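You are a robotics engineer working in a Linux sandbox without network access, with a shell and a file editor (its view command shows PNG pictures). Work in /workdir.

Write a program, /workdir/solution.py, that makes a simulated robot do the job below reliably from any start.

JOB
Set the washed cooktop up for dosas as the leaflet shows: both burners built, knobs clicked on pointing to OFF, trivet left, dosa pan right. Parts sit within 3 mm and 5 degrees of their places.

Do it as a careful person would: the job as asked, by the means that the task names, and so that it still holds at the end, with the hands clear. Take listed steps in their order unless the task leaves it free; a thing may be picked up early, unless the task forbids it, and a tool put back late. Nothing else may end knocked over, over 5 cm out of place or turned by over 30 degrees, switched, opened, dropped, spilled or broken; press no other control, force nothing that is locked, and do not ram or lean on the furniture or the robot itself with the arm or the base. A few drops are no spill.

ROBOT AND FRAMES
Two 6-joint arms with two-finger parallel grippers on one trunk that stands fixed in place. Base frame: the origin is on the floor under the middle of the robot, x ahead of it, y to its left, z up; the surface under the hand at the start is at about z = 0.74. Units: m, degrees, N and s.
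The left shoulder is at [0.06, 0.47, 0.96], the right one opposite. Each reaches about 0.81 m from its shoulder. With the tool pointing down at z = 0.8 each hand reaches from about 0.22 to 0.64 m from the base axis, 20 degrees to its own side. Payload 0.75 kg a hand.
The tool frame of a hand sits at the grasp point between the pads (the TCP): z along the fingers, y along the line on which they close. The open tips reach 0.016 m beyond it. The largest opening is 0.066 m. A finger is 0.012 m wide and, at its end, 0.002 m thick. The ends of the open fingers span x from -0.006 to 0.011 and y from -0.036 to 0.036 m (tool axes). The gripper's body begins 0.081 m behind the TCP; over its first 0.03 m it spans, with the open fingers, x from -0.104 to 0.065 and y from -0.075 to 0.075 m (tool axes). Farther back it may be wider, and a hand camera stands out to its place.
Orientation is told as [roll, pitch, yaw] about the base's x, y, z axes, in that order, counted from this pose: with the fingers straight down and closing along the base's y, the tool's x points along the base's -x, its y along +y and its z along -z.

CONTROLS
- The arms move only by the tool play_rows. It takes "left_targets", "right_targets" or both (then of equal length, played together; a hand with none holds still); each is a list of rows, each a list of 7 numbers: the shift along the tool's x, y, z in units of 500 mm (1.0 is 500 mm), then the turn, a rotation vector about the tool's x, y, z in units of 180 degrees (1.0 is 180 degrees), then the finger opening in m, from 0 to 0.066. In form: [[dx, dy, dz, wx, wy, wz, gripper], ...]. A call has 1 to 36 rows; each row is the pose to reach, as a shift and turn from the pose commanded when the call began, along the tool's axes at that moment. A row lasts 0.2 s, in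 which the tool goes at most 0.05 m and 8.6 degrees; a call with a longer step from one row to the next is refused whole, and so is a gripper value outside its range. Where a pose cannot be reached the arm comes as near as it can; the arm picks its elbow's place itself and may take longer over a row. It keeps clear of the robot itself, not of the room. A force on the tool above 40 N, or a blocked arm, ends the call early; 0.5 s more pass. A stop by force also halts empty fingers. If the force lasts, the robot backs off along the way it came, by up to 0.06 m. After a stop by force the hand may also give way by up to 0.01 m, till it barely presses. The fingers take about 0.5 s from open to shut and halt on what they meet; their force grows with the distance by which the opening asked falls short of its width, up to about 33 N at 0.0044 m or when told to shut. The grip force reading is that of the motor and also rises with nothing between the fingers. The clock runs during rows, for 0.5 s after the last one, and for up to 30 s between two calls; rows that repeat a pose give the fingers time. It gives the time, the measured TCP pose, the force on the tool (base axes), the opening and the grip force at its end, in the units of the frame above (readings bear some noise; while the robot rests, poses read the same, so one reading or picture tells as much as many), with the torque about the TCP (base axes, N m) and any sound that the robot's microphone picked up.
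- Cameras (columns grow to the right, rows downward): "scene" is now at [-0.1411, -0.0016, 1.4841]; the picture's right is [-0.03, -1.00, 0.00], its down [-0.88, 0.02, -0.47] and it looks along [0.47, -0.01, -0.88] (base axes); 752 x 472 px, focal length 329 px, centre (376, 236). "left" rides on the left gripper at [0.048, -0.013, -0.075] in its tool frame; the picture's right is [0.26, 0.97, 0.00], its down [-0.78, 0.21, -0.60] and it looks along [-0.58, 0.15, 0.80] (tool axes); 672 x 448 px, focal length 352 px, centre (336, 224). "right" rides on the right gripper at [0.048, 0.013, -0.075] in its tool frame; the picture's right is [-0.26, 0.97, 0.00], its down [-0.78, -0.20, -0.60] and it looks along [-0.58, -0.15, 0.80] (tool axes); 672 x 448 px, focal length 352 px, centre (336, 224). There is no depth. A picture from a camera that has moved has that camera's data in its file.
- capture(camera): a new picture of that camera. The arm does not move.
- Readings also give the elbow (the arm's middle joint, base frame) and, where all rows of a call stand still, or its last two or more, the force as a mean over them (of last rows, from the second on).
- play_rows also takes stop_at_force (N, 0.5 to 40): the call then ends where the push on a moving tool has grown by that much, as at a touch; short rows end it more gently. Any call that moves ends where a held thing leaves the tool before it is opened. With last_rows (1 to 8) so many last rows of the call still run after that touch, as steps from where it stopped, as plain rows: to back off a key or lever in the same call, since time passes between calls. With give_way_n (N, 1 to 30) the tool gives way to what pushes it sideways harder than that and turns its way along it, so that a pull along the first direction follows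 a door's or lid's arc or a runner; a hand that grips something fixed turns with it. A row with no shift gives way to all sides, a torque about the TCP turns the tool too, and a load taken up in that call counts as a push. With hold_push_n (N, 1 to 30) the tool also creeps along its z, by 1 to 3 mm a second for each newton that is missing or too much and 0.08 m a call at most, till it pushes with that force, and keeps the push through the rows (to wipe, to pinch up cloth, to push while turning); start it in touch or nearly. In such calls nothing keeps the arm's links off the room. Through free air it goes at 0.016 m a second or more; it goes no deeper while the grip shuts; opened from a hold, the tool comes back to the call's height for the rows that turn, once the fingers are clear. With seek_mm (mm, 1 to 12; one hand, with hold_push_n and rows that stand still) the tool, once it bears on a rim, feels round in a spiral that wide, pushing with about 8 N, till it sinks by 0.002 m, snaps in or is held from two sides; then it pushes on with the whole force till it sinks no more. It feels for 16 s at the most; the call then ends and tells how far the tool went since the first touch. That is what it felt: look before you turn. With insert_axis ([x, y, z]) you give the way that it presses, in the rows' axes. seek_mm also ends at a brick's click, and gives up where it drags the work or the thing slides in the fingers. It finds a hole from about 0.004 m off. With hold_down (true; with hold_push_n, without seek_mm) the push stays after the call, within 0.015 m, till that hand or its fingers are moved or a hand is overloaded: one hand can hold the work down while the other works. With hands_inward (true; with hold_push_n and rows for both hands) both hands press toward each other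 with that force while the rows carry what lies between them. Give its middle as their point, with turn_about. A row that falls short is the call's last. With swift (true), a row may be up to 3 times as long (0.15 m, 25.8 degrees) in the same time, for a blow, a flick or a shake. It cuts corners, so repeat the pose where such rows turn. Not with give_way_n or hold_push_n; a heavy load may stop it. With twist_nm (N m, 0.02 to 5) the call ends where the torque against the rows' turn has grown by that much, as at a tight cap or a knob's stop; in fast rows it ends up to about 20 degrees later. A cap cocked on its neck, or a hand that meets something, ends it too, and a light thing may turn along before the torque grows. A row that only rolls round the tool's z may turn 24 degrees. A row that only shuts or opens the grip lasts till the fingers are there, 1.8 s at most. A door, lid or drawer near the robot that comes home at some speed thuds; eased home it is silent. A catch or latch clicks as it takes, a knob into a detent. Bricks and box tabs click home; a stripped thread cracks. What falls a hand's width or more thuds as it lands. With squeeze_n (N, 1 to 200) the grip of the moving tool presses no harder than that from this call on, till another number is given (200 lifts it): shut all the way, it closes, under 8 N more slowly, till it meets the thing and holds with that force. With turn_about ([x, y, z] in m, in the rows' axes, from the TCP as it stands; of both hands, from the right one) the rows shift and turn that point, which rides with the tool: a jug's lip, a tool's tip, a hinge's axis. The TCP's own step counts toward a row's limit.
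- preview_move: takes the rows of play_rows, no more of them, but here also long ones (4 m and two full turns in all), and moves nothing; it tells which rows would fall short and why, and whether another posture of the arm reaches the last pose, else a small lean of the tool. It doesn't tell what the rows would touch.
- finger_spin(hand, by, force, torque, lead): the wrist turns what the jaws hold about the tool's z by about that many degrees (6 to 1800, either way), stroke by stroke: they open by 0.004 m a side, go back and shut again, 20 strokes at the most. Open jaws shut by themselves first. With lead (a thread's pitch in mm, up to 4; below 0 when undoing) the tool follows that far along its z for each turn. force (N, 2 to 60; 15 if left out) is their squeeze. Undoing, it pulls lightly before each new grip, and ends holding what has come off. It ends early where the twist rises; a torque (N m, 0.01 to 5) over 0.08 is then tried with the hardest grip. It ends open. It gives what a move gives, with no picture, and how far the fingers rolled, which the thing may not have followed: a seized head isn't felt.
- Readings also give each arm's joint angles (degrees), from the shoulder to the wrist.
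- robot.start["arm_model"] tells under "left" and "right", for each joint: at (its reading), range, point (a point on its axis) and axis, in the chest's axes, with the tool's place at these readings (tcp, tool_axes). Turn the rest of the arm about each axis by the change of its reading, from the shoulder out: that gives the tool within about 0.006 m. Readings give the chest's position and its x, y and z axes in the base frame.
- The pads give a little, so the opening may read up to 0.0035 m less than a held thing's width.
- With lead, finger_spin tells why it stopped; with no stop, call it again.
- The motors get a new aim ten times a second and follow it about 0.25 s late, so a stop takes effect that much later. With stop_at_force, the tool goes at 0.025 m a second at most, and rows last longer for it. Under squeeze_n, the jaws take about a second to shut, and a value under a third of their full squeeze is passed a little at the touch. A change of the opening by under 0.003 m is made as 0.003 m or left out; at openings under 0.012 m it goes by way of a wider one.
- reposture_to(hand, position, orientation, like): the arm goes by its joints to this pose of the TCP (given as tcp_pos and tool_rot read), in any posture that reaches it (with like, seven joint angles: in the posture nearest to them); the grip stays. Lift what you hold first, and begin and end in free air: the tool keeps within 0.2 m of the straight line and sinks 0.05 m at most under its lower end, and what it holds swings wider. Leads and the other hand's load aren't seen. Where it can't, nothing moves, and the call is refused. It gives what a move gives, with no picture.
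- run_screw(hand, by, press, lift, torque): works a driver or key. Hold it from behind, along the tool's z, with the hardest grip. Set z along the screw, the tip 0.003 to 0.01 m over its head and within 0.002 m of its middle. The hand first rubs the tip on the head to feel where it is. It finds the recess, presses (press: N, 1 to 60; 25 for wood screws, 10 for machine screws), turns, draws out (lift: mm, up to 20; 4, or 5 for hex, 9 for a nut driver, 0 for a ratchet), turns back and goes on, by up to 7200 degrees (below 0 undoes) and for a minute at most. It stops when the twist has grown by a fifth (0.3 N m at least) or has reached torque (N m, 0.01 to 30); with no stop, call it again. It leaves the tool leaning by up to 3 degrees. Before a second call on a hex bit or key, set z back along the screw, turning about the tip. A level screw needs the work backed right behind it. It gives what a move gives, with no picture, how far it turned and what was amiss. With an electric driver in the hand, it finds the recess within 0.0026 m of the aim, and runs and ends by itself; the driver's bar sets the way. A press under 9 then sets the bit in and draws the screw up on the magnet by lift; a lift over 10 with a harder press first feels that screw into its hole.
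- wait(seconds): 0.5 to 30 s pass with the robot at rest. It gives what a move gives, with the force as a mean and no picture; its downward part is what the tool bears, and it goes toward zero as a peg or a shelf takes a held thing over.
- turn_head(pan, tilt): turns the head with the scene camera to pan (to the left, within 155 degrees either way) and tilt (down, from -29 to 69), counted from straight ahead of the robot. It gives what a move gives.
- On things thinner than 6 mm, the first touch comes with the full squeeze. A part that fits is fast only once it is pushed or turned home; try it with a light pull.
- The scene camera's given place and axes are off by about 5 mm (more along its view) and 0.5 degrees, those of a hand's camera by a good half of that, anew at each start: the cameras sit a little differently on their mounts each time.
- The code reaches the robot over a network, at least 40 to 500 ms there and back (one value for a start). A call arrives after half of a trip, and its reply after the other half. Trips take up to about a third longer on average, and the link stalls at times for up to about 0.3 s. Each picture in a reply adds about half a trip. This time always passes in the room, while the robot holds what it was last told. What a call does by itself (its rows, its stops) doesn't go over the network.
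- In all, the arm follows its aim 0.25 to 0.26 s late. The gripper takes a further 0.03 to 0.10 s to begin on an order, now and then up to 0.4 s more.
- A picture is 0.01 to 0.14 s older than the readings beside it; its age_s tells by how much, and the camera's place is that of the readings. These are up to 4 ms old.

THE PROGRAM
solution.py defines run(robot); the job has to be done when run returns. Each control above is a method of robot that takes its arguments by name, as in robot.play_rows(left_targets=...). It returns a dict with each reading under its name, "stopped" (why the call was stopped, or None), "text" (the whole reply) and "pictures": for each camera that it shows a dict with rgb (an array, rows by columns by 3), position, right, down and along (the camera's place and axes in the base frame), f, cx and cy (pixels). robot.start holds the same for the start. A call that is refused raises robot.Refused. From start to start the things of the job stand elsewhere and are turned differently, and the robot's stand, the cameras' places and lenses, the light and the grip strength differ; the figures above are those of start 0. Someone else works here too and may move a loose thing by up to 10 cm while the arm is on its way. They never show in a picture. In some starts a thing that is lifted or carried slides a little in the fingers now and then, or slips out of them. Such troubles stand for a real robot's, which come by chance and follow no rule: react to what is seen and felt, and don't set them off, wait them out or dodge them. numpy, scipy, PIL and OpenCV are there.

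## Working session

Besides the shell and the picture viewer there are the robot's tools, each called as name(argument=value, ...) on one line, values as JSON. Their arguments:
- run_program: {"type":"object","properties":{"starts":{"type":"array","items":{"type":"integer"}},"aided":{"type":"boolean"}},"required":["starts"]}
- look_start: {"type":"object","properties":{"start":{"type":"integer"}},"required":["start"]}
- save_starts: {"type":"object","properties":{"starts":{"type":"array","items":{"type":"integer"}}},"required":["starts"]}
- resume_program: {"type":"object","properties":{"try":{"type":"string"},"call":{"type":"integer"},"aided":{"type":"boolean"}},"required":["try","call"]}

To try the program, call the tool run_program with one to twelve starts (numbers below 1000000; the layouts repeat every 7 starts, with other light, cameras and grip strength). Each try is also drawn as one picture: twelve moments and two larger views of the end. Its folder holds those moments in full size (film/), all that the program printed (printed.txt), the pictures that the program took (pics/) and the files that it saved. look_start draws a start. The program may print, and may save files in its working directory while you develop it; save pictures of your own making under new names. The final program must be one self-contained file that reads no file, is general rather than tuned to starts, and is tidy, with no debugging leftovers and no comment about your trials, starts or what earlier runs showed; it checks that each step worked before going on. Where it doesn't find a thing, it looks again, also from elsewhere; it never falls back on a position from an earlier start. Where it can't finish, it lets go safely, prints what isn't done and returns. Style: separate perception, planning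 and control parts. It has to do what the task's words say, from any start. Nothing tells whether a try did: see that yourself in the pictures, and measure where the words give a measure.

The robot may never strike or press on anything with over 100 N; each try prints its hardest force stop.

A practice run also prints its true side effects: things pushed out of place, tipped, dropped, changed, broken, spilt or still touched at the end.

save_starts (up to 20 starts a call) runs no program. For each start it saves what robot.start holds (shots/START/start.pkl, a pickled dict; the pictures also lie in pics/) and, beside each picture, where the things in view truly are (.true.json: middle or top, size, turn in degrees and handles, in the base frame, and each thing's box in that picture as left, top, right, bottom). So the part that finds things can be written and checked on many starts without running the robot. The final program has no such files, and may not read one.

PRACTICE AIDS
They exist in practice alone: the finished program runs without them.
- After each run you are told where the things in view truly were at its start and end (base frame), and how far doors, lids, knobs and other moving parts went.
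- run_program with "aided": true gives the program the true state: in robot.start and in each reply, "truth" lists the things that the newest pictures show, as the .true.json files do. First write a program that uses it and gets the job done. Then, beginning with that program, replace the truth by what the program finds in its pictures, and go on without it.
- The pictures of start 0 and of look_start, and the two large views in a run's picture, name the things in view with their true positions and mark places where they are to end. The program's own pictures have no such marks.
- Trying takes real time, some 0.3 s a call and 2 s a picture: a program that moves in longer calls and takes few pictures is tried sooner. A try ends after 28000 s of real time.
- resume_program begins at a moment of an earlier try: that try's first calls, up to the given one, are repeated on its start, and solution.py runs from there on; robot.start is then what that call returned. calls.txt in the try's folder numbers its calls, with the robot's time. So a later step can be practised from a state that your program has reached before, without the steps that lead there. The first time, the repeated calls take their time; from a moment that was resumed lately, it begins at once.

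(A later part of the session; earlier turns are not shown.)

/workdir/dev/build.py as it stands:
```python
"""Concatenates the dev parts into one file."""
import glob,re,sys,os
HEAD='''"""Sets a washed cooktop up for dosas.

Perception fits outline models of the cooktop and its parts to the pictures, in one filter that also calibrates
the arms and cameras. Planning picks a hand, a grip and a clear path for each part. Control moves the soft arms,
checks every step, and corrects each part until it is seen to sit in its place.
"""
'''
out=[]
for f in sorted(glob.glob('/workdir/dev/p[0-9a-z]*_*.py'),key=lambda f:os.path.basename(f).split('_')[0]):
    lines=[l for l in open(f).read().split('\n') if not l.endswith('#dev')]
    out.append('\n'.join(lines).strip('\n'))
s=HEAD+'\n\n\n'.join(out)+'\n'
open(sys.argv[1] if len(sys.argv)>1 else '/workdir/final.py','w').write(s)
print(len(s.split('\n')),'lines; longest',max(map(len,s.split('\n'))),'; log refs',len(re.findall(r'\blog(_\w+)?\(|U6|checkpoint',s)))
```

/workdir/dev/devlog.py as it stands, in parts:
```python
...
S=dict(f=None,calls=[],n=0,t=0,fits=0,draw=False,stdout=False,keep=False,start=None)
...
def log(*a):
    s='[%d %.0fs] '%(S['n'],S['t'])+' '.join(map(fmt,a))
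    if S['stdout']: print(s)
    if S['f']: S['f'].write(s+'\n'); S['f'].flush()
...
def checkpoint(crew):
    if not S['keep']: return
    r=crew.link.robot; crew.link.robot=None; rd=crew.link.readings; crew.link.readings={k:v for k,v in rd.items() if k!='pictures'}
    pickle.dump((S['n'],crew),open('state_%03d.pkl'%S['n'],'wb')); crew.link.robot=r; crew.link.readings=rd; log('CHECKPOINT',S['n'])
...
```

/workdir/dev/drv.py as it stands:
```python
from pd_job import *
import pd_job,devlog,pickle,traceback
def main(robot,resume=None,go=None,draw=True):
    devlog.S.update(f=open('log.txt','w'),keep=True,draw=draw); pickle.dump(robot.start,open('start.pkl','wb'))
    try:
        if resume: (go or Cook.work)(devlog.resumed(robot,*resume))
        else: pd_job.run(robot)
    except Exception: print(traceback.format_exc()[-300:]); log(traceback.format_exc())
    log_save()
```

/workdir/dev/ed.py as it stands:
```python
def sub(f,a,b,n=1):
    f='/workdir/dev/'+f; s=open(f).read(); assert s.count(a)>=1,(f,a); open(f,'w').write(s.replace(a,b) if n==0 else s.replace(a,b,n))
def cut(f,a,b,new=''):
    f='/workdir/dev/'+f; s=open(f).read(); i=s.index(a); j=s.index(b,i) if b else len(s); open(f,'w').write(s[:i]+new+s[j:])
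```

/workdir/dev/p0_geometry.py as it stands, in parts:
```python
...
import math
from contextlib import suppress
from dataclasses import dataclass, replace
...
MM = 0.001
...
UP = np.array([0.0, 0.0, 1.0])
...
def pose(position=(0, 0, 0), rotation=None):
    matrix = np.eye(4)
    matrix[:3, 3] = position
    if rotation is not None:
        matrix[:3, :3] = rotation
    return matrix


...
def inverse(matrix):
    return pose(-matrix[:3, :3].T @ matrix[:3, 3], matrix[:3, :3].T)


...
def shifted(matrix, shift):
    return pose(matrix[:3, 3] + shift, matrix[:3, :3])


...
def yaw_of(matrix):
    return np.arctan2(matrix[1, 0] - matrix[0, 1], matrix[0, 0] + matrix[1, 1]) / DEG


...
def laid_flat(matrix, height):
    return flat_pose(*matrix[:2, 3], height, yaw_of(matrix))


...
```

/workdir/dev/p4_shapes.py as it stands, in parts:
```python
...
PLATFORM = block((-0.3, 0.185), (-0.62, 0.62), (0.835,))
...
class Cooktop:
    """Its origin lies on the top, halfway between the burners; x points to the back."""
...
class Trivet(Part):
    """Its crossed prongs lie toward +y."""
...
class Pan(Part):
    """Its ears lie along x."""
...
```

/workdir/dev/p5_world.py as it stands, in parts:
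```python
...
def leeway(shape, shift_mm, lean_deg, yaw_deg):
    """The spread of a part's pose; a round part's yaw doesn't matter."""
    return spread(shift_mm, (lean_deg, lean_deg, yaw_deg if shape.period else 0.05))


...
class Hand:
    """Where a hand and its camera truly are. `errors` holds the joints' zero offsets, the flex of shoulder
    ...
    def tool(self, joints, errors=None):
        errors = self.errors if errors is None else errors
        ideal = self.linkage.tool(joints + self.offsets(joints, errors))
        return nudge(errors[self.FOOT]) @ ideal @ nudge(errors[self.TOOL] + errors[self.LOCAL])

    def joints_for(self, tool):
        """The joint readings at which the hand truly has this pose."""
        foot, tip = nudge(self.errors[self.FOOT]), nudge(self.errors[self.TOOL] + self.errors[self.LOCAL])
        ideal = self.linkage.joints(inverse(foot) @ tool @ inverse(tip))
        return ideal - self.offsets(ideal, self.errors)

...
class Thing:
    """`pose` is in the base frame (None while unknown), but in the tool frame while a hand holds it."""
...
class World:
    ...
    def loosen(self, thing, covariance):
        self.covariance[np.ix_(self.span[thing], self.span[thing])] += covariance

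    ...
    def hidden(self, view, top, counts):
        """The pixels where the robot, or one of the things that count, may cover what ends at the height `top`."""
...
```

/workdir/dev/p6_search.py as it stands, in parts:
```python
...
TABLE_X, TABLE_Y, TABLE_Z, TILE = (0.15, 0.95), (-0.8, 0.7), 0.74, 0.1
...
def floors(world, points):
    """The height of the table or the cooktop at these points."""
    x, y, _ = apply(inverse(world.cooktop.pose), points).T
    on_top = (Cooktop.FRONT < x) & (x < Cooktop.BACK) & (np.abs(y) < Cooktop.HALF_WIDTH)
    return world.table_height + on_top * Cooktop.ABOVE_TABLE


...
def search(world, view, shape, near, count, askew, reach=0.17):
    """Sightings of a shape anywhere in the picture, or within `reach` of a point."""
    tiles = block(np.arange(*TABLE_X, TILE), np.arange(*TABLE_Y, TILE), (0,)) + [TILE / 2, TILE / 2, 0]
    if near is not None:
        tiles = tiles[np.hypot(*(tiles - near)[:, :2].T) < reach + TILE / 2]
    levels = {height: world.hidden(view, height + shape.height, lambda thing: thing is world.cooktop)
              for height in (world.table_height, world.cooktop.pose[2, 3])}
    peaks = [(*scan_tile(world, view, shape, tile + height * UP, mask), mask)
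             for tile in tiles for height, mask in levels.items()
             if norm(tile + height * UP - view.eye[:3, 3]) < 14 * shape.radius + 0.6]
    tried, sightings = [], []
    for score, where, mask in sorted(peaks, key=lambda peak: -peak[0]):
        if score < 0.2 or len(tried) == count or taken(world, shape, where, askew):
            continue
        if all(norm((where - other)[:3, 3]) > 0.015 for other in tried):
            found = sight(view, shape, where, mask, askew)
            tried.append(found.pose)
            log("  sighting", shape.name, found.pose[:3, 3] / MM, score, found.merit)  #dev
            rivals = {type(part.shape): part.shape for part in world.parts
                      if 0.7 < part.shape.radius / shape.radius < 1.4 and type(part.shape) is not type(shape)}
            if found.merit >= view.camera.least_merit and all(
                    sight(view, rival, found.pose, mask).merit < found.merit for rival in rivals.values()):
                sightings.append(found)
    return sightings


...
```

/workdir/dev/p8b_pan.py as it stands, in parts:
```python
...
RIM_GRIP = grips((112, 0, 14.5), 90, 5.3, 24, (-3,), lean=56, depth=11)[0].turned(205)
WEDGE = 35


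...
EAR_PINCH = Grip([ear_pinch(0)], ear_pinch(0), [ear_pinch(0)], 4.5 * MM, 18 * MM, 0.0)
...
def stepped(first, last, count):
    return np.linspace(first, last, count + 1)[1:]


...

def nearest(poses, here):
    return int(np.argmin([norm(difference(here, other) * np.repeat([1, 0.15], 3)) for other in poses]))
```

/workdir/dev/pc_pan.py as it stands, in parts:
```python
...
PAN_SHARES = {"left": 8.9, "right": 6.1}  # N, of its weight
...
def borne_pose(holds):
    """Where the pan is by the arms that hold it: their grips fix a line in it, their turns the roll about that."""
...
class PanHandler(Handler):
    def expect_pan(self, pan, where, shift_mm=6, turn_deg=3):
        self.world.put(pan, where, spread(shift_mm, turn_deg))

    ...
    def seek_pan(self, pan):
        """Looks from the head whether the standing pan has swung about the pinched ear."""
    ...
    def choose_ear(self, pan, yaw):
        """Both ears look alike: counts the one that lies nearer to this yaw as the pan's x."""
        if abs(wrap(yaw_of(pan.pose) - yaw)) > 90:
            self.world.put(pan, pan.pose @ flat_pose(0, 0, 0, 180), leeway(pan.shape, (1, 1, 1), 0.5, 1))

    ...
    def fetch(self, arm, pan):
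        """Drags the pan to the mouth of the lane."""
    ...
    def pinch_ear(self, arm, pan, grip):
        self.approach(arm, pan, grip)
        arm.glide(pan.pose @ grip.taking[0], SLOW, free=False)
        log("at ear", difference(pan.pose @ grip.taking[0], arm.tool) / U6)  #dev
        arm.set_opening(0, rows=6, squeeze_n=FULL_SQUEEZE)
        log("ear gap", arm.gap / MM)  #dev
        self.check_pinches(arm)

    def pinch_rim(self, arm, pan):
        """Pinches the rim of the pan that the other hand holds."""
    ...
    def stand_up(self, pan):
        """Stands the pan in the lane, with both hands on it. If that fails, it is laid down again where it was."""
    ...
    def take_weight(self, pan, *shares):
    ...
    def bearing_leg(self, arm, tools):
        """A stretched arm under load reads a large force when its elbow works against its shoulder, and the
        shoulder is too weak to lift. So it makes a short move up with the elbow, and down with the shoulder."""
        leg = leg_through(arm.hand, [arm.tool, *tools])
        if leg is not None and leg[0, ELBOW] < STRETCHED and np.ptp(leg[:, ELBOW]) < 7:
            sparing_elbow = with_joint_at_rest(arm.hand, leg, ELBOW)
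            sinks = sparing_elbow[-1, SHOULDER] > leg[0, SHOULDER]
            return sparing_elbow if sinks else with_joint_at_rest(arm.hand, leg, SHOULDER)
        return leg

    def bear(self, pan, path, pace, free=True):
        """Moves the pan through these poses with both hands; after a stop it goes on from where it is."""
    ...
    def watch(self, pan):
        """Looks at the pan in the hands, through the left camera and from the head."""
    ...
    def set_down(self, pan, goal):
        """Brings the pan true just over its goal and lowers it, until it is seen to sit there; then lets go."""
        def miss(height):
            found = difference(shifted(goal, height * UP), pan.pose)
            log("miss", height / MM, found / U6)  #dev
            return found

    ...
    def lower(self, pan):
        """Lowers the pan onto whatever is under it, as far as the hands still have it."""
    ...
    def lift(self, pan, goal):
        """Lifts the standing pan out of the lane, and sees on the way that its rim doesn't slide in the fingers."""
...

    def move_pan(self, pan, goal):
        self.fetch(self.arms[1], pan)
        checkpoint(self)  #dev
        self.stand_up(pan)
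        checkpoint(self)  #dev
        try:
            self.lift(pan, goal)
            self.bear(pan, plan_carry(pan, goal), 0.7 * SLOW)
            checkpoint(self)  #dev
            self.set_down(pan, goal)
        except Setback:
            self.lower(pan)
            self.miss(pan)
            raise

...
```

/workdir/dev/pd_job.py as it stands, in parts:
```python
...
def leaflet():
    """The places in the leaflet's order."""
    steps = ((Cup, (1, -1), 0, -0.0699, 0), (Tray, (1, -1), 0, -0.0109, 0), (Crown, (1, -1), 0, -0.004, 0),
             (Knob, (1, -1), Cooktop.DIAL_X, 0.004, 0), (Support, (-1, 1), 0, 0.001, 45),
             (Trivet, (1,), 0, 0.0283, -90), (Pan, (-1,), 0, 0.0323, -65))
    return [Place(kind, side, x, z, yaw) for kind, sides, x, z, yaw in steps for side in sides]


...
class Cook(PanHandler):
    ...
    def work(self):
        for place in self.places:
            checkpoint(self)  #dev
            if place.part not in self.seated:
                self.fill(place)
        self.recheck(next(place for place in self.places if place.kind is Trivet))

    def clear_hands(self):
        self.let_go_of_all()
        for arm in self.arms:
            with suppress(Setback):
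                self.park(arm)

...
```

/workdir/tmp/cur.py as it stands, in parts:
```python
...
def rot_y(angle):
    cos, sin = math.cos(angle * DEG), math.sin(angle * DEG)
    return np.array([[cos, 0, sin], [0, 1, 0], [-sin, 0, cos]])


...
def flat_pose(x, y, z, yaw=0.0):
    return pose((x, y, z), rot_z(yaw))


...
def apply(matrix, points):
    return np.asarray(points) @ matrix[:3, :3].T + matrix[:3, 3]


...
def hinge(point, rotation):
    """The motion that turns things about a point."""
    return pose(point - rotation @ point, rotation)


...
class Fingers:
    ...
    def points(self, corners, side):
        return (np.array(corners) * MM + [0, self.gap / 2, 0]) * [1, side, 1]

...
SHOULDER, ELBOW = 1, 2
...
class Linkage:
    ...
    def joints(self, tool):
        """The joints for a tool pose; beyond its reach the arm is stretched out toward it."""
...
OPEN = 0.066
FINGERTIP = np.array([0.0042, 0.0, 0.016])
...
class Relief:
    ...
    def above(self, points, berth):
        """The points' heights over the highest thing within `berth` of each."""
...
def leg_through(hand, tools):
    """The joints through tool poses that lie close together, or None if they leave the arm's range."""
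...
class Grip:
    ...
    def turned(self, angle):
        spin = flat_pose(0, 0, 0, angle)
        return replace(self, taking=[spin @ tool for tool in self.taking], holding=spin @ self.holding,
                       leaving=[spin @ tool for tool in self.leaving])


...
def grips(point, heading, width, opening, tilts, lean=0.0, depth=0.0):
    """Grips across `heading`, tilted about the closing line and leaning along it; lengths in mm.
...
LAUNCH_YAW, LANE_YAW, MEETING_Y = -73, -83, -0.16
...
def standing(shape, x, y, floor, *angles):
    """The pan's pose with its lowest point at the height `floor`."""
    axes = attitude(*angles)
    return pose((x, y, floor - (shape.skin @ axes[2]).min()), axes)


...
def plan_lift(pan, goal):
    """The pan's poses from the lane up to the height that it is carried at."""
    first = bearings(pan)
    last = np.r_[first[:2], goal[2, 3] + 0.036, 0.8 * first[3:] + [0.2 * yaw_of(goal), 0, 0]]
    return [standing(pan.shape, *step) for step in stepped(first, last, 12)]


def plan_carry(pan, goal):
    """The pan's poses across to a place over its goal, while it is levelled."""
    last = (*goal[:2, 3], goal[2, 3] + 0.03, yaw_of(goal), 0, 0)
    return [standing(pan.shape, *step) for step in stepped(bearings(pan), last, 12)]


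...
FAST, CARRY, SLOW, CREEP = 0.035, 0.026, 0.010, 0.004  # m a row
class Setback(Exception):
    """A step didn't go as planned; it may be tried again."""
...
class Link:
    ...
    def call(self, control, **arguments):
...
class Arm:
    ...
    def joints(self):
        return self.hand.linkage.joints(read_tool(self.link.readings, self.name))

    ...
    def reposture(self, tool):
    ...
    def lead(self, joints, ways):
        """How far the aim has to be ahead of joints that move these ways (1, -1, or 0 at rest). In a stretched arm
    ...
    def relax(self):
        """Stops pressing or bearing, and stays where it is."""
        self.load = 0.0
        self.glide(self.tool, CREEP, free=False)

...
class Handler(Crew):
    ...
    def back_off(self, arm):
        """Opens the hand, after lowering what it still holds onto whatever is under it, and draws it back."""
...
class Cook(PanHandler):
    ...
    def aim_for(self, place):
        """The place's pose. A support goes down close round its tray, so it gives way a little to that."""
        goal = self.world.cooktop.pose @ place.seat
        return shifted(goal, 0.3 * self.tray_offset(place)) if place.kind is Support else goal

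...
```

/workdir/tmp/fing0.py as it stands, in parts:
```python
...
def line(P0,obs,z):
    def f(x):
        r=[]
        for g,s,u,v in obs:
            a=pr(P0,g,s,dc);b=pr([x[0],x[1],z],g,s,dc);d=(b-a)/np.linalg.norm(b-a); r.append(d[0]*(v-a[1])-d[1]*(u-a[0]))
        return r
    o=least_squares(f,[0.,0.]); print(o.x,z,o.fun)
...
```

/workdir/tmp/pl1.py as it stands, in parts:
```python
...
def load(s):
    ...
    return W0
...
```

```bash
cd /workdir; cat > tmp/rimt.py <<'E'
import sys,glob,json,pickle,re; sys.path.insert(0,'/workdir/dev')
from pd_job import *
start=pickle.load(open('/workdir/runs/100_start132/start.pkl','rb')); h=Hand('left',start)
for name,ck in (('A',flat_pose(.585,-.05,.8337)),('B',flat_pose(.635,0,.8337))):
    goal=ck@leaflet()[-1].seat
    lane=(PLATFORM[:,0].max()+apply(ck,(Cooktop.FRONT,0,0))[0])/2-.01
    st=standing(Pan(),lane,MEETING_Y,.74,LANE_YAW,-10,88)
    pan=Thing(Pan(),st); up=plan_lift(pan,goal); pan.pose=up[-1]; path=[st]+up+plan_carry(pan,goal)+[goal]
    for ang in (205,):
      for tilt in (-15,-11,-7,-3,1,5,9):
        g=grips((112,0,14.5),90,5.3,24,(tilt,),lean=56,depth=11)[0].turned(ang)
        J=np.array([h.joints_for(p@g.holding) for p in path])
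        print(name,ang,tilt,'lane',J[0].round(),'up',J[12].round(),'goal',J[-1].round(),'min elbow %.0f wrist %.0f margin %.0f'%(J[:,2].min(),J[:,4].min(),min(map(joint_margin,J))))
E
python3 tmp/rimt.py; grep -n "class Pan" -A32 dev/p4_shapes.py; grep -n "class Trivet" -A6 dev/p4_shapes.py;  grep -n "class Part" -A22 dev/p4_shapes.py
```

```text
A 205 -15 lane [ 54.  39.  67.  49.  68. -68.] up [ 61.  27.  54.  29.  75. -51.] goal [ 62.  63.  36. -52.  43. -33.] min elbow 34 wrist 43 margin 5
A 205 -11 lane [ 53.  38.  71.  54.  66. -72.] up [ 60.  25.  59.  33.  70. -54.] goal [ 61.  60.  42. -50.  37. -33.] min elbow 40 wrist 37 margin 8
A 205 -7 lane [ 53.  37.  74.  59.  64. -77.] up [ 59.  23.  64.  37.  66. -58.] goal [ 60.  58.  47. -48.  32. -35.] min elbow 45 wrist 32 margin 10
A 205 -3 lane [ 52.  37.  77.  65.  62. -82.] up [ 58.  22.  68.  42.  63. -63.] goal [ 58.  56.  50. -44.  27. -39.] min elbow 49 wrist 27 margin 12
A 205 1 lane [ 51.  36.  80.  70.  61. -87.] up [ 57.  21.  72.  48.  60. -67.] goal [ 57.  55.  53. -37.  22. -45.] min elbow 51 wrist 22 margin 10
A 205 5 lane [ 51.  36.  83.  76.  61. -92.] up [ 56.  20.  76.  54.  57. -73.] goal [ 56.  54.  55. -27.  18. -56.] min elbow 53 wrist 18 margin 6
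A 205 9 lane [ 50.  37.  85.  82.  61. -97.] up [ 56.  19.  79.  60.  55. -79.] goal [ 54.  53.  56. -11.  15. -72.] min elbow 54 wrist 15 margin 3
B 205 -15 lane [ 52.  43.  60.  48.  72. -67.] up [ 58.  31.  48.  29.  78. -52.] goal [ 55.  58.  48. -54.  35. -32.] min elbow 47 wrist 35 margin 10
B 205 -11 lane [ 51.  41.  65.  53.  69. -71.] up [ 57.  29.  54.  33.  73. -55.] goal [ 54.  56.  52. -51.  29. -34.] min elbow 50 wrist 29 margin 12
B 205 -7 lane [ 50.  40.  68.  58.  67. -76.] up [ 56.  27.  59.  38.  69. -59.] goal [ 53.  54.  54. -46.  24. -39.] min elbow 53 wrist 24 margin 12
B 205 -3 lane [ 50.  40.  72.  63.  65. -80.] up [ 56.  25.  63.  43.  66. -63.] goal [ 51.  53.  56. -39.  20. -46.] min elbow 55 wrist 20 margin 8
B 205 1 lane [ 49.  39.  75.  68.  64. -85.] up [ 55.  24.  68.  48.  63. -68.] goal [ 50.  52.  58. -27.  16. -59.] min elbow 57 wrist 16 margin 4
B 205 5 lane [ 49.  39.  77.  74.  63. -90.] up [ 54.  23.  71.  54.  60. -73.] goal [ 48.  52.  59.  -8.  14. -78.] min elbow 57 wrist 14 margin 2
B 205 9 lane [ 48.  39.  80.  80.  63. -95.] up [ 53.  22.  75.  60.  58. -78.] goal [  47.   52.   59.   14.   13. -100.] min elbow 58 wrist 13 margin 1
201:class Pan(Part):
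202-    """Its ears lie along x."""
203-    name, period = "dosa pan", 180
204-    HALF_EAR = np.array([(121.3, -32, 19.7), (134.2, -26.5, 20.5), (149.3, -20.8, 21.4), (161.3, -14.9, 22.1),
205-                         (169.2, -9.9, 22.7), (173.6, -3.8, 23)]) * MM
206-    EAR = np.vstack([HALF_EAR, HALF_EAR[::-1] * [1, -1, 1]])
207-    RIM = Outline.join([circle(0.1237, 0.0206, 1, step=2 * MM, arc=(18 + half, 162 + half)) for half in (0, 180)])
208-    FOOT, WALL_SLOPE = circle(0.102, 0, 1, step=2 * MM), 0.87
209-    EARS = Outline.join([chain(ear, 1, trim=0) for ear in (EAR, EAR * [-1, -1, 1])])
210-    hulls = [drum((100, 0), (125.5, 20.5), (123.5, 24), count=73)] + [
211-        np.vstack([ear + 3 * MM * UP, ear - 1.5 * MM * UP]) for ear in (EAR, EAR * [-1, 1, 1])]
212-
213-    def outline(self, eye):
214-        body = silhouette(self.RIM, 0.1 * MM, 0.8 * MM, eye, 1)
215-        if eye[2] < -0.05:
216-            body = Outline.join([body[self.faces(body, eye)],
217-                                 self.FOOT[~self.faces(self.FOOT, eye)]])
218-        return Outline.join([body, silhouette(self.EARS, 0.8 * MM, 1.5 * MM, eye, 1)])
219-
220-    def faces(self, edge, eye):
221-        """Where along an edge the outside of the wall faces the eye."""
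222-        normals = unit(edge.points * [1, 1, 0]) * self.WALL_SLOPE - UP
223-        return ((eye - edge.points) * normals).sum(1) > 0
179:class Trivet(Part):
180-    """Its crossed prongs lie toward +y."""
181-    name, period, roughness, scan_turns, least_support = "trivet", 360, 1.0 * MM, range(0, 180, 9), 0.3
182-    OUTSIDE = Outline.join([chain(np.c_[side, (4.3, 4.3)] * MM, 1) for side in (
183-        ((48.4, -47), (48.4, 47)), ((52, 43), (-52, 43)), ((-48.4, 47), (-48.4, -47)), ((-52, -43), (52, -43)))])
184-    INSIDE = Outline.join([chain(np.c_[side, (4.3, 4.3)] * MM, 1) for side in (
185-        ((47, -21), (47, 6)), ((14, 42.4), (-15, 42.4)), ((-48.4, 8), (-48.4, -20)), ((-27, -42.7), (26, -42.7)))])
69:class Part:
70-    """A loose part. A search tries it at `scan_turns`; `least_support` of its outline has to show.
71-    Once it has been found, another turn of it has to fit better by `least_lead` to be believed.
72-    `askew` is the spread of its pose where it has fallen onto others."""
73-    period, roughness, scan_turns, least_support, least_lead = 0, 0.0, (0,), 0.45, 0.025
74-    askew = spread((0, 0, 5), (5, 5, 0))
75-
76-    @property
77-    def guises(self):
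78-        """The ways in which it can come to rest, upright first."""
79-        return [self]
80-
81-    @cached_property
82-    def height(self):
83-        return max(hull[:, 2].max() for hull in self.hulls)
84-
85-    @cached_property
86-    def skin(self):
87-        return np.unique(np.vstack(self.hulls).round(5), axis=0)
88-
89-    @cached_property
90-    def radius(self):
91-        return np.hypot(*self.skin[:, :2].T).max()
```

```bash
cd /workdir/dev; cp pc_pan.py ../tmp/pc_v7.py; cp p8b_pan.py ../tmp/p8b_v7.py; cp p6_search.py ../tmp/p6_v7.py; python3 - <<'E'
from ed import *
sub('p8b_pan.py','''def nearest(poses, here):''','''def with_elbow_bent(hand, tools):
    """A pinch lets the hand swivel about its closing line. It does so along the path, where it would overstretch."""
    for angle in sorted(range(-25, 26), key=abs):
        turned = [tool @ hinge(FINGERTIP, rot_y(part)) for tool, part in zip(tools, stepped(0, angle, len(tools)))]
        if hand.joints_for(turned[-1])[ELBOW] > LEAST_BEND:
            if angle: log("swivel", angle)  #dev
            return turned
    return tools


def nearest(poses, here):''')
sub('p8b_pan.py','''WEDGE = 35
''','''WEDGE, LEAST_BEND = 35, 33
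''')
sub('pc_pan.py','''        leg = leg_through(arm.hand, [arm.tool, *tools])
        if leg is not None and leg[0, ELBOW]''','''        leg = leg_through(arm.hand, [arm.tool, *with_elbow_bent(arm.hand, tools)])
        if leg is not None and leg[0, ELBOW]''')
E
cat > x_pan.py <<'E'
from drv import *
import devlog, p8b_pan
def pan_truth(c):
    c.link.call('capture',camera='scene'); t=[t for t in devlog.S['truth'] if 'dosa' in t['name']][0]; return np.array(t['centre'])*1000,t['tilt'],t['yaw']
def sync(c,loaded=True):
    c.link.call('wait',seconds=.5)
    for a in c.arms:
        a.load=PAN_SHARES[a.name]*loaded
        a.aim=a.hand.linkage.tool(a.joints+a.lead(a.joints,np.zeros(6))); a.reposture(a.aim)
    return c.places[-1],c.places[-1].part
def carry_on(c):
    place,pan=sync(c); left,right=c.arms; goal=c.aim_for(place)
    c.expect_pan(pan,borne_pose({left:RIM_GRIP.holding,right:EAR_PINCH.holding}),7,5)
    for _ in range(2): c.seek_pan(pan); c.watch(pan)
    print('top',pan_truth(c),left.joints.round())
    c.bear(pan,plan_carry(pan,goal),0.7*SLOW); print('carried',pan_truth(c),left.joints.round())
    c.set_down(pan,goal); print('down',pan_truth(c))
def bend(least):
  def go(c):
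    p8b_pan.LEAST_BEND=least
    place=c.places[-1]; pan=place.part; left,right=c.arms; goal=c.aim_for(place)
    c.lift(pan,goal); print('top',pan_truth(c),left.joints.round())
    c.bear(pan,plan_carry(pan,goal),0.7*SLOW); print('carried',pan_truth(c),left.joints.round())
    c.set_down(pan,goal); print('down',pan_truth(c))
  return go
E
cd ..; cat > solution.py <<'E'
import sys; sys.path.insert(0,'/workdir/dev')
from x_pan import *
def run(robot): main(robot,('111_start225',436),carry_on,draw=False)
E
```

```text
(no output)
```

resume_program(try="109_start225", call=419, aided=true)

```text
start 225: the program ran to its end; ended at 1068 s after 26 calls; force stops 0; side effects: none; picture: runs/112_start225/film.png
truly, at the start (base frame, m): burner cup middle [0.344, 0.085, 0.776], turned -83.0 degrees; washed drip tray middle [0.288, 0.223, 0.747], turned -90.0 degrees; brass burner crown middle [0.353, -0.101, 0.748], turned -107.0 degrees; washed pan support middle [0.608, 0.325, 0.755], turned -50.0 degrees; burner cup middle [0.347, -0.003, 0.776], turned -85.0 degrees; washed drip tray middle [0.308, -0.495, 0.747], turned -98.0 degrees; brass burner crown middle [0.241, -0.068, 0.748], turned -107.0 degrees; washed pan support middle [0.329, 0.466, 0.755], turned -42.0 degrees; washed trivet middle [0.339, -0.311, 0.745], turned -91.0 degrees; washed dosa pan middle [0.62, -0.458, 0.753], turned -3.0 degrees; cooktop knob middle [0.235, 0.076, 0.756], turned -50.0 degrees; cooktop knob middle [0.351, -0.191, 0.756], turned -138.0 degrees
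truly, at the end (base frame, m): washed drip tray middle [0.585, 0.084, 0.83], turned -68.0 degrees; washed pan support middle [0.585, -0.187, 0.85], turned -45.0 degrees; washed drip tray middle [0.586, -0.186, 0.83], turned 60.0 degrees; brass burner crown middle [0.586, 0.084, 0.838], turned 11.0 degrees; washed pan support middle [0.586, 0.084, 0.85], turned 135.0 degrees; washed trivet middle [0.585, 0.086, 0.866], turned -90.0 degrees; washed dosa pan middle [0.584, -0.186, 0.879], turned -65.0 degrees; cooktop knob middle [0.419, 0.085, 0.853], turned -90.0 degrees; cooktop knob middle [0.419, -0.185, 0.853], turned -89.0 degrees; leaflet middle [0.849, -0.05, 0.993], turned -90.0 degrees
top (array([ 297., -159., 1020.]), 65, -81.0) [ 58.  32.  47.  38.  81. -60.]
carried (array([ 590., -185.,  902.]), 4, -67.0) [ 56.  60.  33. -18.  42. -64.]
down (array([ 584., -186.,  879.]), 0, -65.0)
```

```bash
cd /workdir; cp versions/v7.py solution.py; grep "borne left\|miss \|TRUTH by scene\|SETBACK\|STOP\|swivel\|seek" runs/$(ls runs | tail -1)/log.txt | cut -c1-170 | head -40
```

```text
[440 1035s] seek 0.789 0.793 0.789 [-3.33  5.41  4.8  -0.04  1.06 -1.37]
[442 1035s] seek 0.798 0.799 0.788 [ 1.7   0.31  0.18  0.16  0.07 -0.11]
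[444 1035s] swivel -7
[446 1050s]   borne left 4.8 [ 7.69  4.49 -6.1 ] [ 0.04 -6.65 -1.04] [13.7, -20.2, -9.1] [ 56.  60.  33. -18.  42. -64.] [ 0.35 -0.2   0.03  0.16  0.19 -0.19]
[448 1050s] TRUTH by scene Pan [ 590. -185.  902.] z [877. 928.] yaw -67 tilt 4 | est-true [-3.52 -2.1   1.83] dyaw -0.729 lean 3.92
[449 1050s] swivel -1
[450 1054s]   borne left 4.8 [ 0.99  1.43 -1.11] [ 0.27 -1.07 -0.14] [-2.9, 7.1, -9.4] [ 58.  62.  34. -25.  42. -57.] [ 0.39 -0.16 -0.33  0.09  0.25 -0.16]
[452 1054s] TRUTH by scene Pan [ 583. -185.  883.] z [868. 898.] yaw -65 tilt 1 | est-true [-3.61 -2.18  1.35] dyaw -0.687 lean 0.621
[452 1054s] miss 6 [-0.35  0.11 -2.1  -0.54 -0.05 -0.49]
[453 1057s]   borne left 4.8 [ 0.67 -0.29  1.3 ] [-0.39  0.05 -0.21] [7.1, -12.2, -9.1] [ 58.  63.  33. -27.  42. -55.] [ 0.39 -0.16 -0.33  0.09  0.25 -0.16]
[455 1057s] TRUTH by scene Pan [ 584. -186.  879.] z [866. 893.] yaw -65 tilt 0 | est-true [-4.21 -2.17  1.37] dyaw -0.296 lean 0.0784
[455 1057s] miss 0 [ 0.72  0.22 -0.07  0.15 -0.06 -0.1 ]
[455 1057s] miss 0 [ 0.72  0.22 -0.07  0.15 -0.06 -0.1 ]
```

```bash
cd /workdir/dev; python3 - <<'E'
from ed import *
cut('pc_pan.py','    def move_pan(self, pan, goal):',None,'''    @contextmanager
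    def both_hands_on(self, pan):
        """If anything fails meanwhile, the pan is let down, so that the hands bear no load when they open."""
        try:
            yield
        except Setback:
            self.lower(pan)
            for arm in self.arms:
                with suppress(Setback):
                    arm.relax()
            self.miss(pan)
            raise

    def move_pan(self, pan, goal):
        self.fetch(self.arms[1], pan)
        checkpoint(self)  #dev
        self.stand_up(pan)
        checkpoint(self)  #dev
        with self.both_hands_on(pan):
            self.lift(pan, goal)
            self.bear(pan, plan_carry(pan, goal), 0.7 * SLOW)
            checkpoint(self)  #dev
            self.set_down(pan, goal)

    def adjust_pan(self, pan, goal):
        """Takes the pan up from its support again, to correct it by what it was seen to be off from above."""
        left, right = self.arms
        self.choose_ear(pan, yaw_of(goal))
        correction = goal @ inverse(pan.pose)
        self.pinch_ear(right, pan, EAR_PINCH)
        self.pinch_rim(left, pan)
        self.world.loosen(pan, leeway(pan.shape, (2, 2, 0.5), 0.5, 1))
        self.watch(pan)
        goal = laid_flat(correction @ pan.pose, goal[2, 3])
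        with self.both_hands_on(pan):
            self.take_weight(pan, 0.5, 1)
            self.bear(pan, [shifted(pan.pose, 8 * MM * UP)], CREEP)
            self.set_down(pan, goal)
''')
E
grep -n "import suppress" p*.py build.py; sed -i 's/from contextlib import suppress/from contextlib import contextmanager, suppress/' p0_geometry.py; grep -n "contextlib" *.py; grep -n "floors(" p*.py
cat >> x_pan.py <<'E'
def release(new):
  def go(c):
    place,pan=sync(c); left,right=c.arms; goal=c.aim_for(place)
    c.expect_pan(pan,shifted(goal,.010*UP),2,1); c.watch(pan); print('held',pan_truth(c),left.joints.round())
    if new:
        try:
            with c.both_hands_on(pan): raise Setback('test')
        except Setback: pass
    print('let down',pan_truth(c))
    for a in c.arms: c.back_off(a); print(a.name,'off',pan_truth(c))
  return go
E
cd ..; cat > solution.py <<'E'
import sys; sys.path.insert(0,'/workdir/dev')
from x_pan import *
def run(robot): main(robot,('111_start225',449),release(True),draw=False)
E
```

```text
p0_geometry.py:3:from contextlib import suppress
p0_geometry.py:3:from contextlib import contextmanager, suppress
p6_search.py:30:def floors(world, points):
p6_search.py:44:    places = places[np.abs(floors(world, places) - middle[2]) < MM]
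pa_looks.py:156:                point = np.r_[self.last_seen[part][:2], floors(world, self.last_seen[part][None])]
```

resume_program(try="109_start225", call=430, aided=true)

```text
start 225: the program ran to its end; ended at 1072 s after 16 calls; force stops 0; side effects: none; picture: runs/113_start225/film.png
truly, at the start (base frame, m): burner cup middle [0.344, 0.085, 0.776], turned -83.0 degrees; washed drip tray middle [0.288, 0.223, 0.747], turned -90.0 degrees; brass burner crown middle [0.353, -0.101, 0.748], turned -107.0 degrees; washed pan support middle [0.608, 0.325, 0.755], turned -50.0 degrees; burner cup middle [0.347, -0.003, 0.776], turned -85.0 degrees; washed drip tray middle [0.308, -0.495, 0.747], turned -98.0 degrees; brass burner crown middle [0.241, -0.068, 0.748], turned -107.0 degrees; washed pan support middle [0.329, 0.466, 0.755], turned -42.0 degrees; washed trivet middle [0.339, -0.311, 0.745], turned -91.0 degrees; washed dosa pan middle [0.62, -0.458, 0.753], turned -3.0 degrees; cooktop knob middle [0.235, 0.076, 0.756], turned -50.0 degrees; cooktop knob middle [0.351, -0.191, 0.756], turned -138.0 degrees
truly, at the end (base frame, m): burner cup middle [0.586, 0.085, 0.8], turned -114.0 degrees; washed drip tray middle [0.585, 0.084, 0.83], turned -68.0 degrees; washed pan support middle [0.585, -0.187, 0.85], turned -45.0 degrees; burner cup middle [0.585, -0.185, 0.8], turned -75.0 degrees; washed drip tray middle [0.586, -0.186, 0.83], turned 60.0 degrees; brass burner crown middle [0.586, 0.084, 0.838], turned 11.0 degrees; washed pan support middle [0.586, 0.084, 0.85], turned 135.0 degrees; washed trivet middle [0.585, 0.086, 0.866], turned -90.0 degrees; washed dosa pan middle [0.586, -0.18, 0.879],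 turned -67.0 degrees; cooktop knob middle [0.419, 0.085, 0.853], turned -90.0 degrees; cooktop knob middle [0.419, -0.185, 0.853], turned -89.0 degrees; leaflet middle [0.849, -0.05, 0.993], turned -90.0 degrees
held (array([ 586., -183.,  892.]), 3, -66.0) [ 60.  70.  16. -33.  56. -54.]
let down (array([ 586., -181.,  879.]), 0, -67.0)
left off (array([ 586., -180.,  879.]), 0, -67.0)
right off (array([ 586., -180.,  879.]), 0, -67.0)
```

```bash
cd /workdir; cp versions/v7.py solution.py; grep -v "short\|by hands" runs/$(ls runs | tail -1)/log.txt | cut -c1-170 | head -20
```

```text
[453 1057s]   fit left dosa pan  OK sup 0.771 len 113 sur 2.98 [-1.42  0.75  2.22  0.43  2.43 -1.07] sd [0.77 0.3  0.18 0.09 0.09 0.22]
[453 1057s] TRUTH by left Pan [ 585. -183.  892.] z [870. 914.] yaw -66 tilt 3 | est-true [-3.48 -3.59  0.64] dyaw -0.258 lean 2.46
[454 1057s]   fit scene cooktop  BAD sup 0.453 len 81 sur 0.166 [-0.01 -0.01 -0.03 -0.   -0.01  0.  ] sd [0.43 0.26 0.47 0.08 0.09 0.08]
[454 1057s]   fit scene dosa pan  OK sup 0.606 len 99 sur 0.632 [-0.29  0.3   0.18  0.04  0.05  0.05] sd [0.64 0.59 0.59 0.18 0.17 0.2 ]
[454 1057s] TRUTH by scene Pan [ 586. -183.  892.] z [870. 914.] yaw -66 tilt 3 | est-true [-4.37 -3.05  0.76] dyaw -0.19 lean 2.51
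[455 1057s] lower 8.91
[458 1062s] MISSING dosa pan [ 581.48 -185.5   879.77]
```

```bash
cd /workdir/dev; python3 - <<'E'
from ed import *
sub('p6_search.py','''def floors(world, points):
    """The height of the table or the cooktop at these points."""
    x, y, _ = apply(inverse(world.cooktop.pose), points).T
    on_top = (Cooktop.FRONT < x) & (x < Cooktop.BACK) & (np.abs(y) < Cooktop.HALF_WIDTH)
    return world.table_height + on_top * Cooktop.ABOVE_TABLE
''','''def over_cooktop(world, points):
    x, y, _ = apply(inverse(world.cooktop.pose), points).T
    return (Cooktop.FRONT < x) & (x < Cooktop.BACK) & (np.abs(y) < Cooktop.HALF_WIDTH)
''')
sub('p6_search.py','''places[np.abs(floors(world, places) - middle[2]) < MM]''','''places[over_cooktop(world, places) == (middle[2] > world.table_height + MM)]''')
sub('p6_search.py','''    if near is not None:
        tiles = tiles[np.hypot(*(tiles - near)[:, :2].T) < reach + TILE / 2]
    levels = {height: world.hidden(view, height + shape.height, lambda thing: thing is world.cooktop)
              for height in (world.table_height, world.cooktop.pose[2, 3])}
''','''    heights = [world.table_height, world.cooktop.pose[2, 3]]
    if near is not None:
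        tiles = tiles[np.hypot(*(tiles - near)[:, :2].T) < reach + TILE / 2]
        heights.append(heights[1] + shape.perch * over_cooktop(world, near))
    levels = {height: world.hidden(view, height + shape.height, lambda thing: thing is world.cooktop)
              for height in heights}
''')
sub('pa_looks.py','''                point = np.r_[self.last_seen[part][:2], floors(world, self.last_seen[part][None])]
''','''                floor = world.table_height + Cooktop.ABOVE_TABLE * over_cooktop(world, self.last_seen[part])
                point = np.r_[self.last_seen[part][:2], floor]
''')
sub('p4_shapes.py','''    `askew` is the spread of its pose where it has fallen onto others."""
    period, roughness, scan_turns, least_support, least_lead = 0, 0.0, (0,), 0.45, 0.025
''','''    `askew` is the spread of its pose where it has fallen onto others, `perch` its height on a pan support."""
    period, roughness, scan_turns, least_support, least_lead, perch = 0, 0.0, (0,), 0.45, 0.025, 0.0
''')
sub('p4_shapes.py','''    name, period = "dosa pan", 180
''','''    name, period, perch = "dosa pan", 180, 0.0323
''')
sub('p4_shapes.py','''range(0, 180, 9), 0.3
''','''range(0, 180, 9), 0.3
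    perch = 0.0283
''')
sub('pd_job.py','''(Trivet, (1,), 0, 0.0283, -90), (Pan, (-1,), 0, 0.0323, -65))''','''(Trivet, (1,), 0, Trivet.perch, -90), (Pan, (-1,), 0, Pan.perch, -65))''')
E
grep -n "def apply" -A3 p0_geometry.py
cat >> x_pan.py <<'E'
def lost(c):
    place,pan=sync(c,False)
    for a in c.arms: a.opening=OPEN; a.bias=np.zeros(6)
    pan.pose=c.aim_for(place); c.miss(pan)
    print('lies',pan_truth(c)); c.TRIES=5
    try: c.work()
    finally: c.clear_hands(); print('end',pan_truth(c))
E
cd ..; cat > solution.py <<'E'
import sys; sys.path.insert(0,'/workdir/dev')
from x_pan import *
def run(robot): main(robot,('111_start225',449),lost,draw=False)
E
```

```text
63:def apply(matrix, points):
64-    return np.asarray(points) @ matrix[:3, :3].T + matrix[:3, 3]
65-
66-
```

resume_program(try="109_start225", call=434, aided=true)

```text
start 225: the program ran to its end; ended at 1096 s after 19 calls; force stops 0; side effects: none; picture: runs/114_start225/film.png
truly, at the start (base frame, m): burner cup middle [0.344, 0.085, 0.776], turned -83.0 degrees; washed drip tray middle [0.288, 0.223, 0.747], turned -90.0 degrees; brass burner crown middle [0.353, -0.101, 0.748], turned -107.0 degrees; washed pan support middle [0.608, 0.325, 0.755], turned -50.0 degrees; burner cup middle [0.347, -0.003, 0.776], turned -85.0 degrees; washed drip tray middle [0.308, -0.495, 0.747], turned -98.0 degrees; brass burner crown middle [0.241, -0.068, 0.748], turned -107.0 degrees; washed pan support middle [0.329, 0.466, 0.755], turned -42.0 degrees; washed trivet middle [0.339, -0.311, 0.745], turned -91.0 degrees; washed dosa pan middle [0.62, -0.458, 0.753], turned -3.0 degrees; cooktop knob middle [0.235, 0.076, 0.756], turned -50.0 degrees; cooktop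 knob middle [0.351, -0.191, 0.756], turned -138.0 degrees
truly, at the end (base frame, m): burner cup middle [0.586, 0.085, 0.8], turned -114.0 degrees; washed drip tray middle [0.585, 0.084, 0.83], turned -68.0 degrees; brass burner crown middle [0.585, -0.185, 0.838], turned -107.0 degrees; washed pan support middle [0.584, -0.184, 0.85], turned -46.0 degrees; burner cup middle [0.585, -0.185, 0.8], turned -75.0 degrees; washed drip tray middle [0.585, -0.185, 0.83], turned 60.0 degrees; brass burner crown middle [0.586, 0.084, 0.838], turned 11.0 degrees; washed pan support middle [0.586, 0.084, 0.85], turned 135.0 degrees; washed trivet middle [0.585, 0.086, 0.866], turned -90.0 degrees; washed dosa pan middle [0.571, -0.119, 0.879], turned -86.0 degrees; cooktop knob middle [0.419, 0.085, 0.853], turned -90.0 degrees; cooktop knob middle [0.419, -0.185, 0.853], turned -89.0 degrees
lies (array([ 584., -186.,  879.]), 0, -65.0)
end (array([ 571., -119.,  879.]), 0, -86.0)
       ~~~~~~^^
  File "/workdir/dev/pd_job.py", line 208, in work
    self.fill(place)
    ~~~~~~~~~^^^^^^^
  File "/workdir/dev/pd_job.py", line 183, in fill
    raise Impasse(f"the {place.name} doesn't come to sit in its place")
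p9_arm.Impasse: the right dosa pan doesn't come to sit in its place
```

```bash
cd /workdir; cp versions/v7.py solution.py; grep "miss \|TRUTH by scene\|SETBACK\|STOP\|swivel\|found\|sighting\|MISFIT\|MISSING\|gap" runs/$(ls runs | tail -1)/log.txt | cut -c1-150 | head -44
```

```text
[452 1066s] MISSING dosa pan [ 581.27 -187.55  867.51]
[456 1079s]   sighting dosa pan [ 567.87 -121.48  867.53] 0.445 1.58
[456 1079s]   sighting dosa pan [ 546.22 -148.19  867.53] 0.317 0.383
[456 1079s]   sighting dosa pan [ 667.88 -219.94  867.53] 0.312 0.462
[456 1079s] found Pan [ 567.82 -121.47  867.64] 93.7 0.135 1.58 False
[458 1082s] MISFIT right dosa pan [-65.85  15.55   0.14] lean 0.119 yaw -21.1
[458 1082s] SETBACK there is no clear way
[460 1084s] MISFIT right dosa pan [-66.1   15.49   0.  ] lean 0.163 yaw -21.1
[460 1084s] SETBACK there is no clear way
[462 1086s] MISFIT right dosa pan [-66.1   15.5    0.08] lean 0.186 yaw -21.1
[462 1086s] SETBACK there is no clear way
[464 1088s] MISFIT right dosa pan [-66.11  15.52   0.12] lean 0.202 yaw -21.1
[464 1088s] SETBACK there is no clear way
[466 1090s] MISFIT right dosa pan [-66.13  15.54   0.14] lean 0.219 yaw -21.1
[466 1090s] SETBACK there is no clear way
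```

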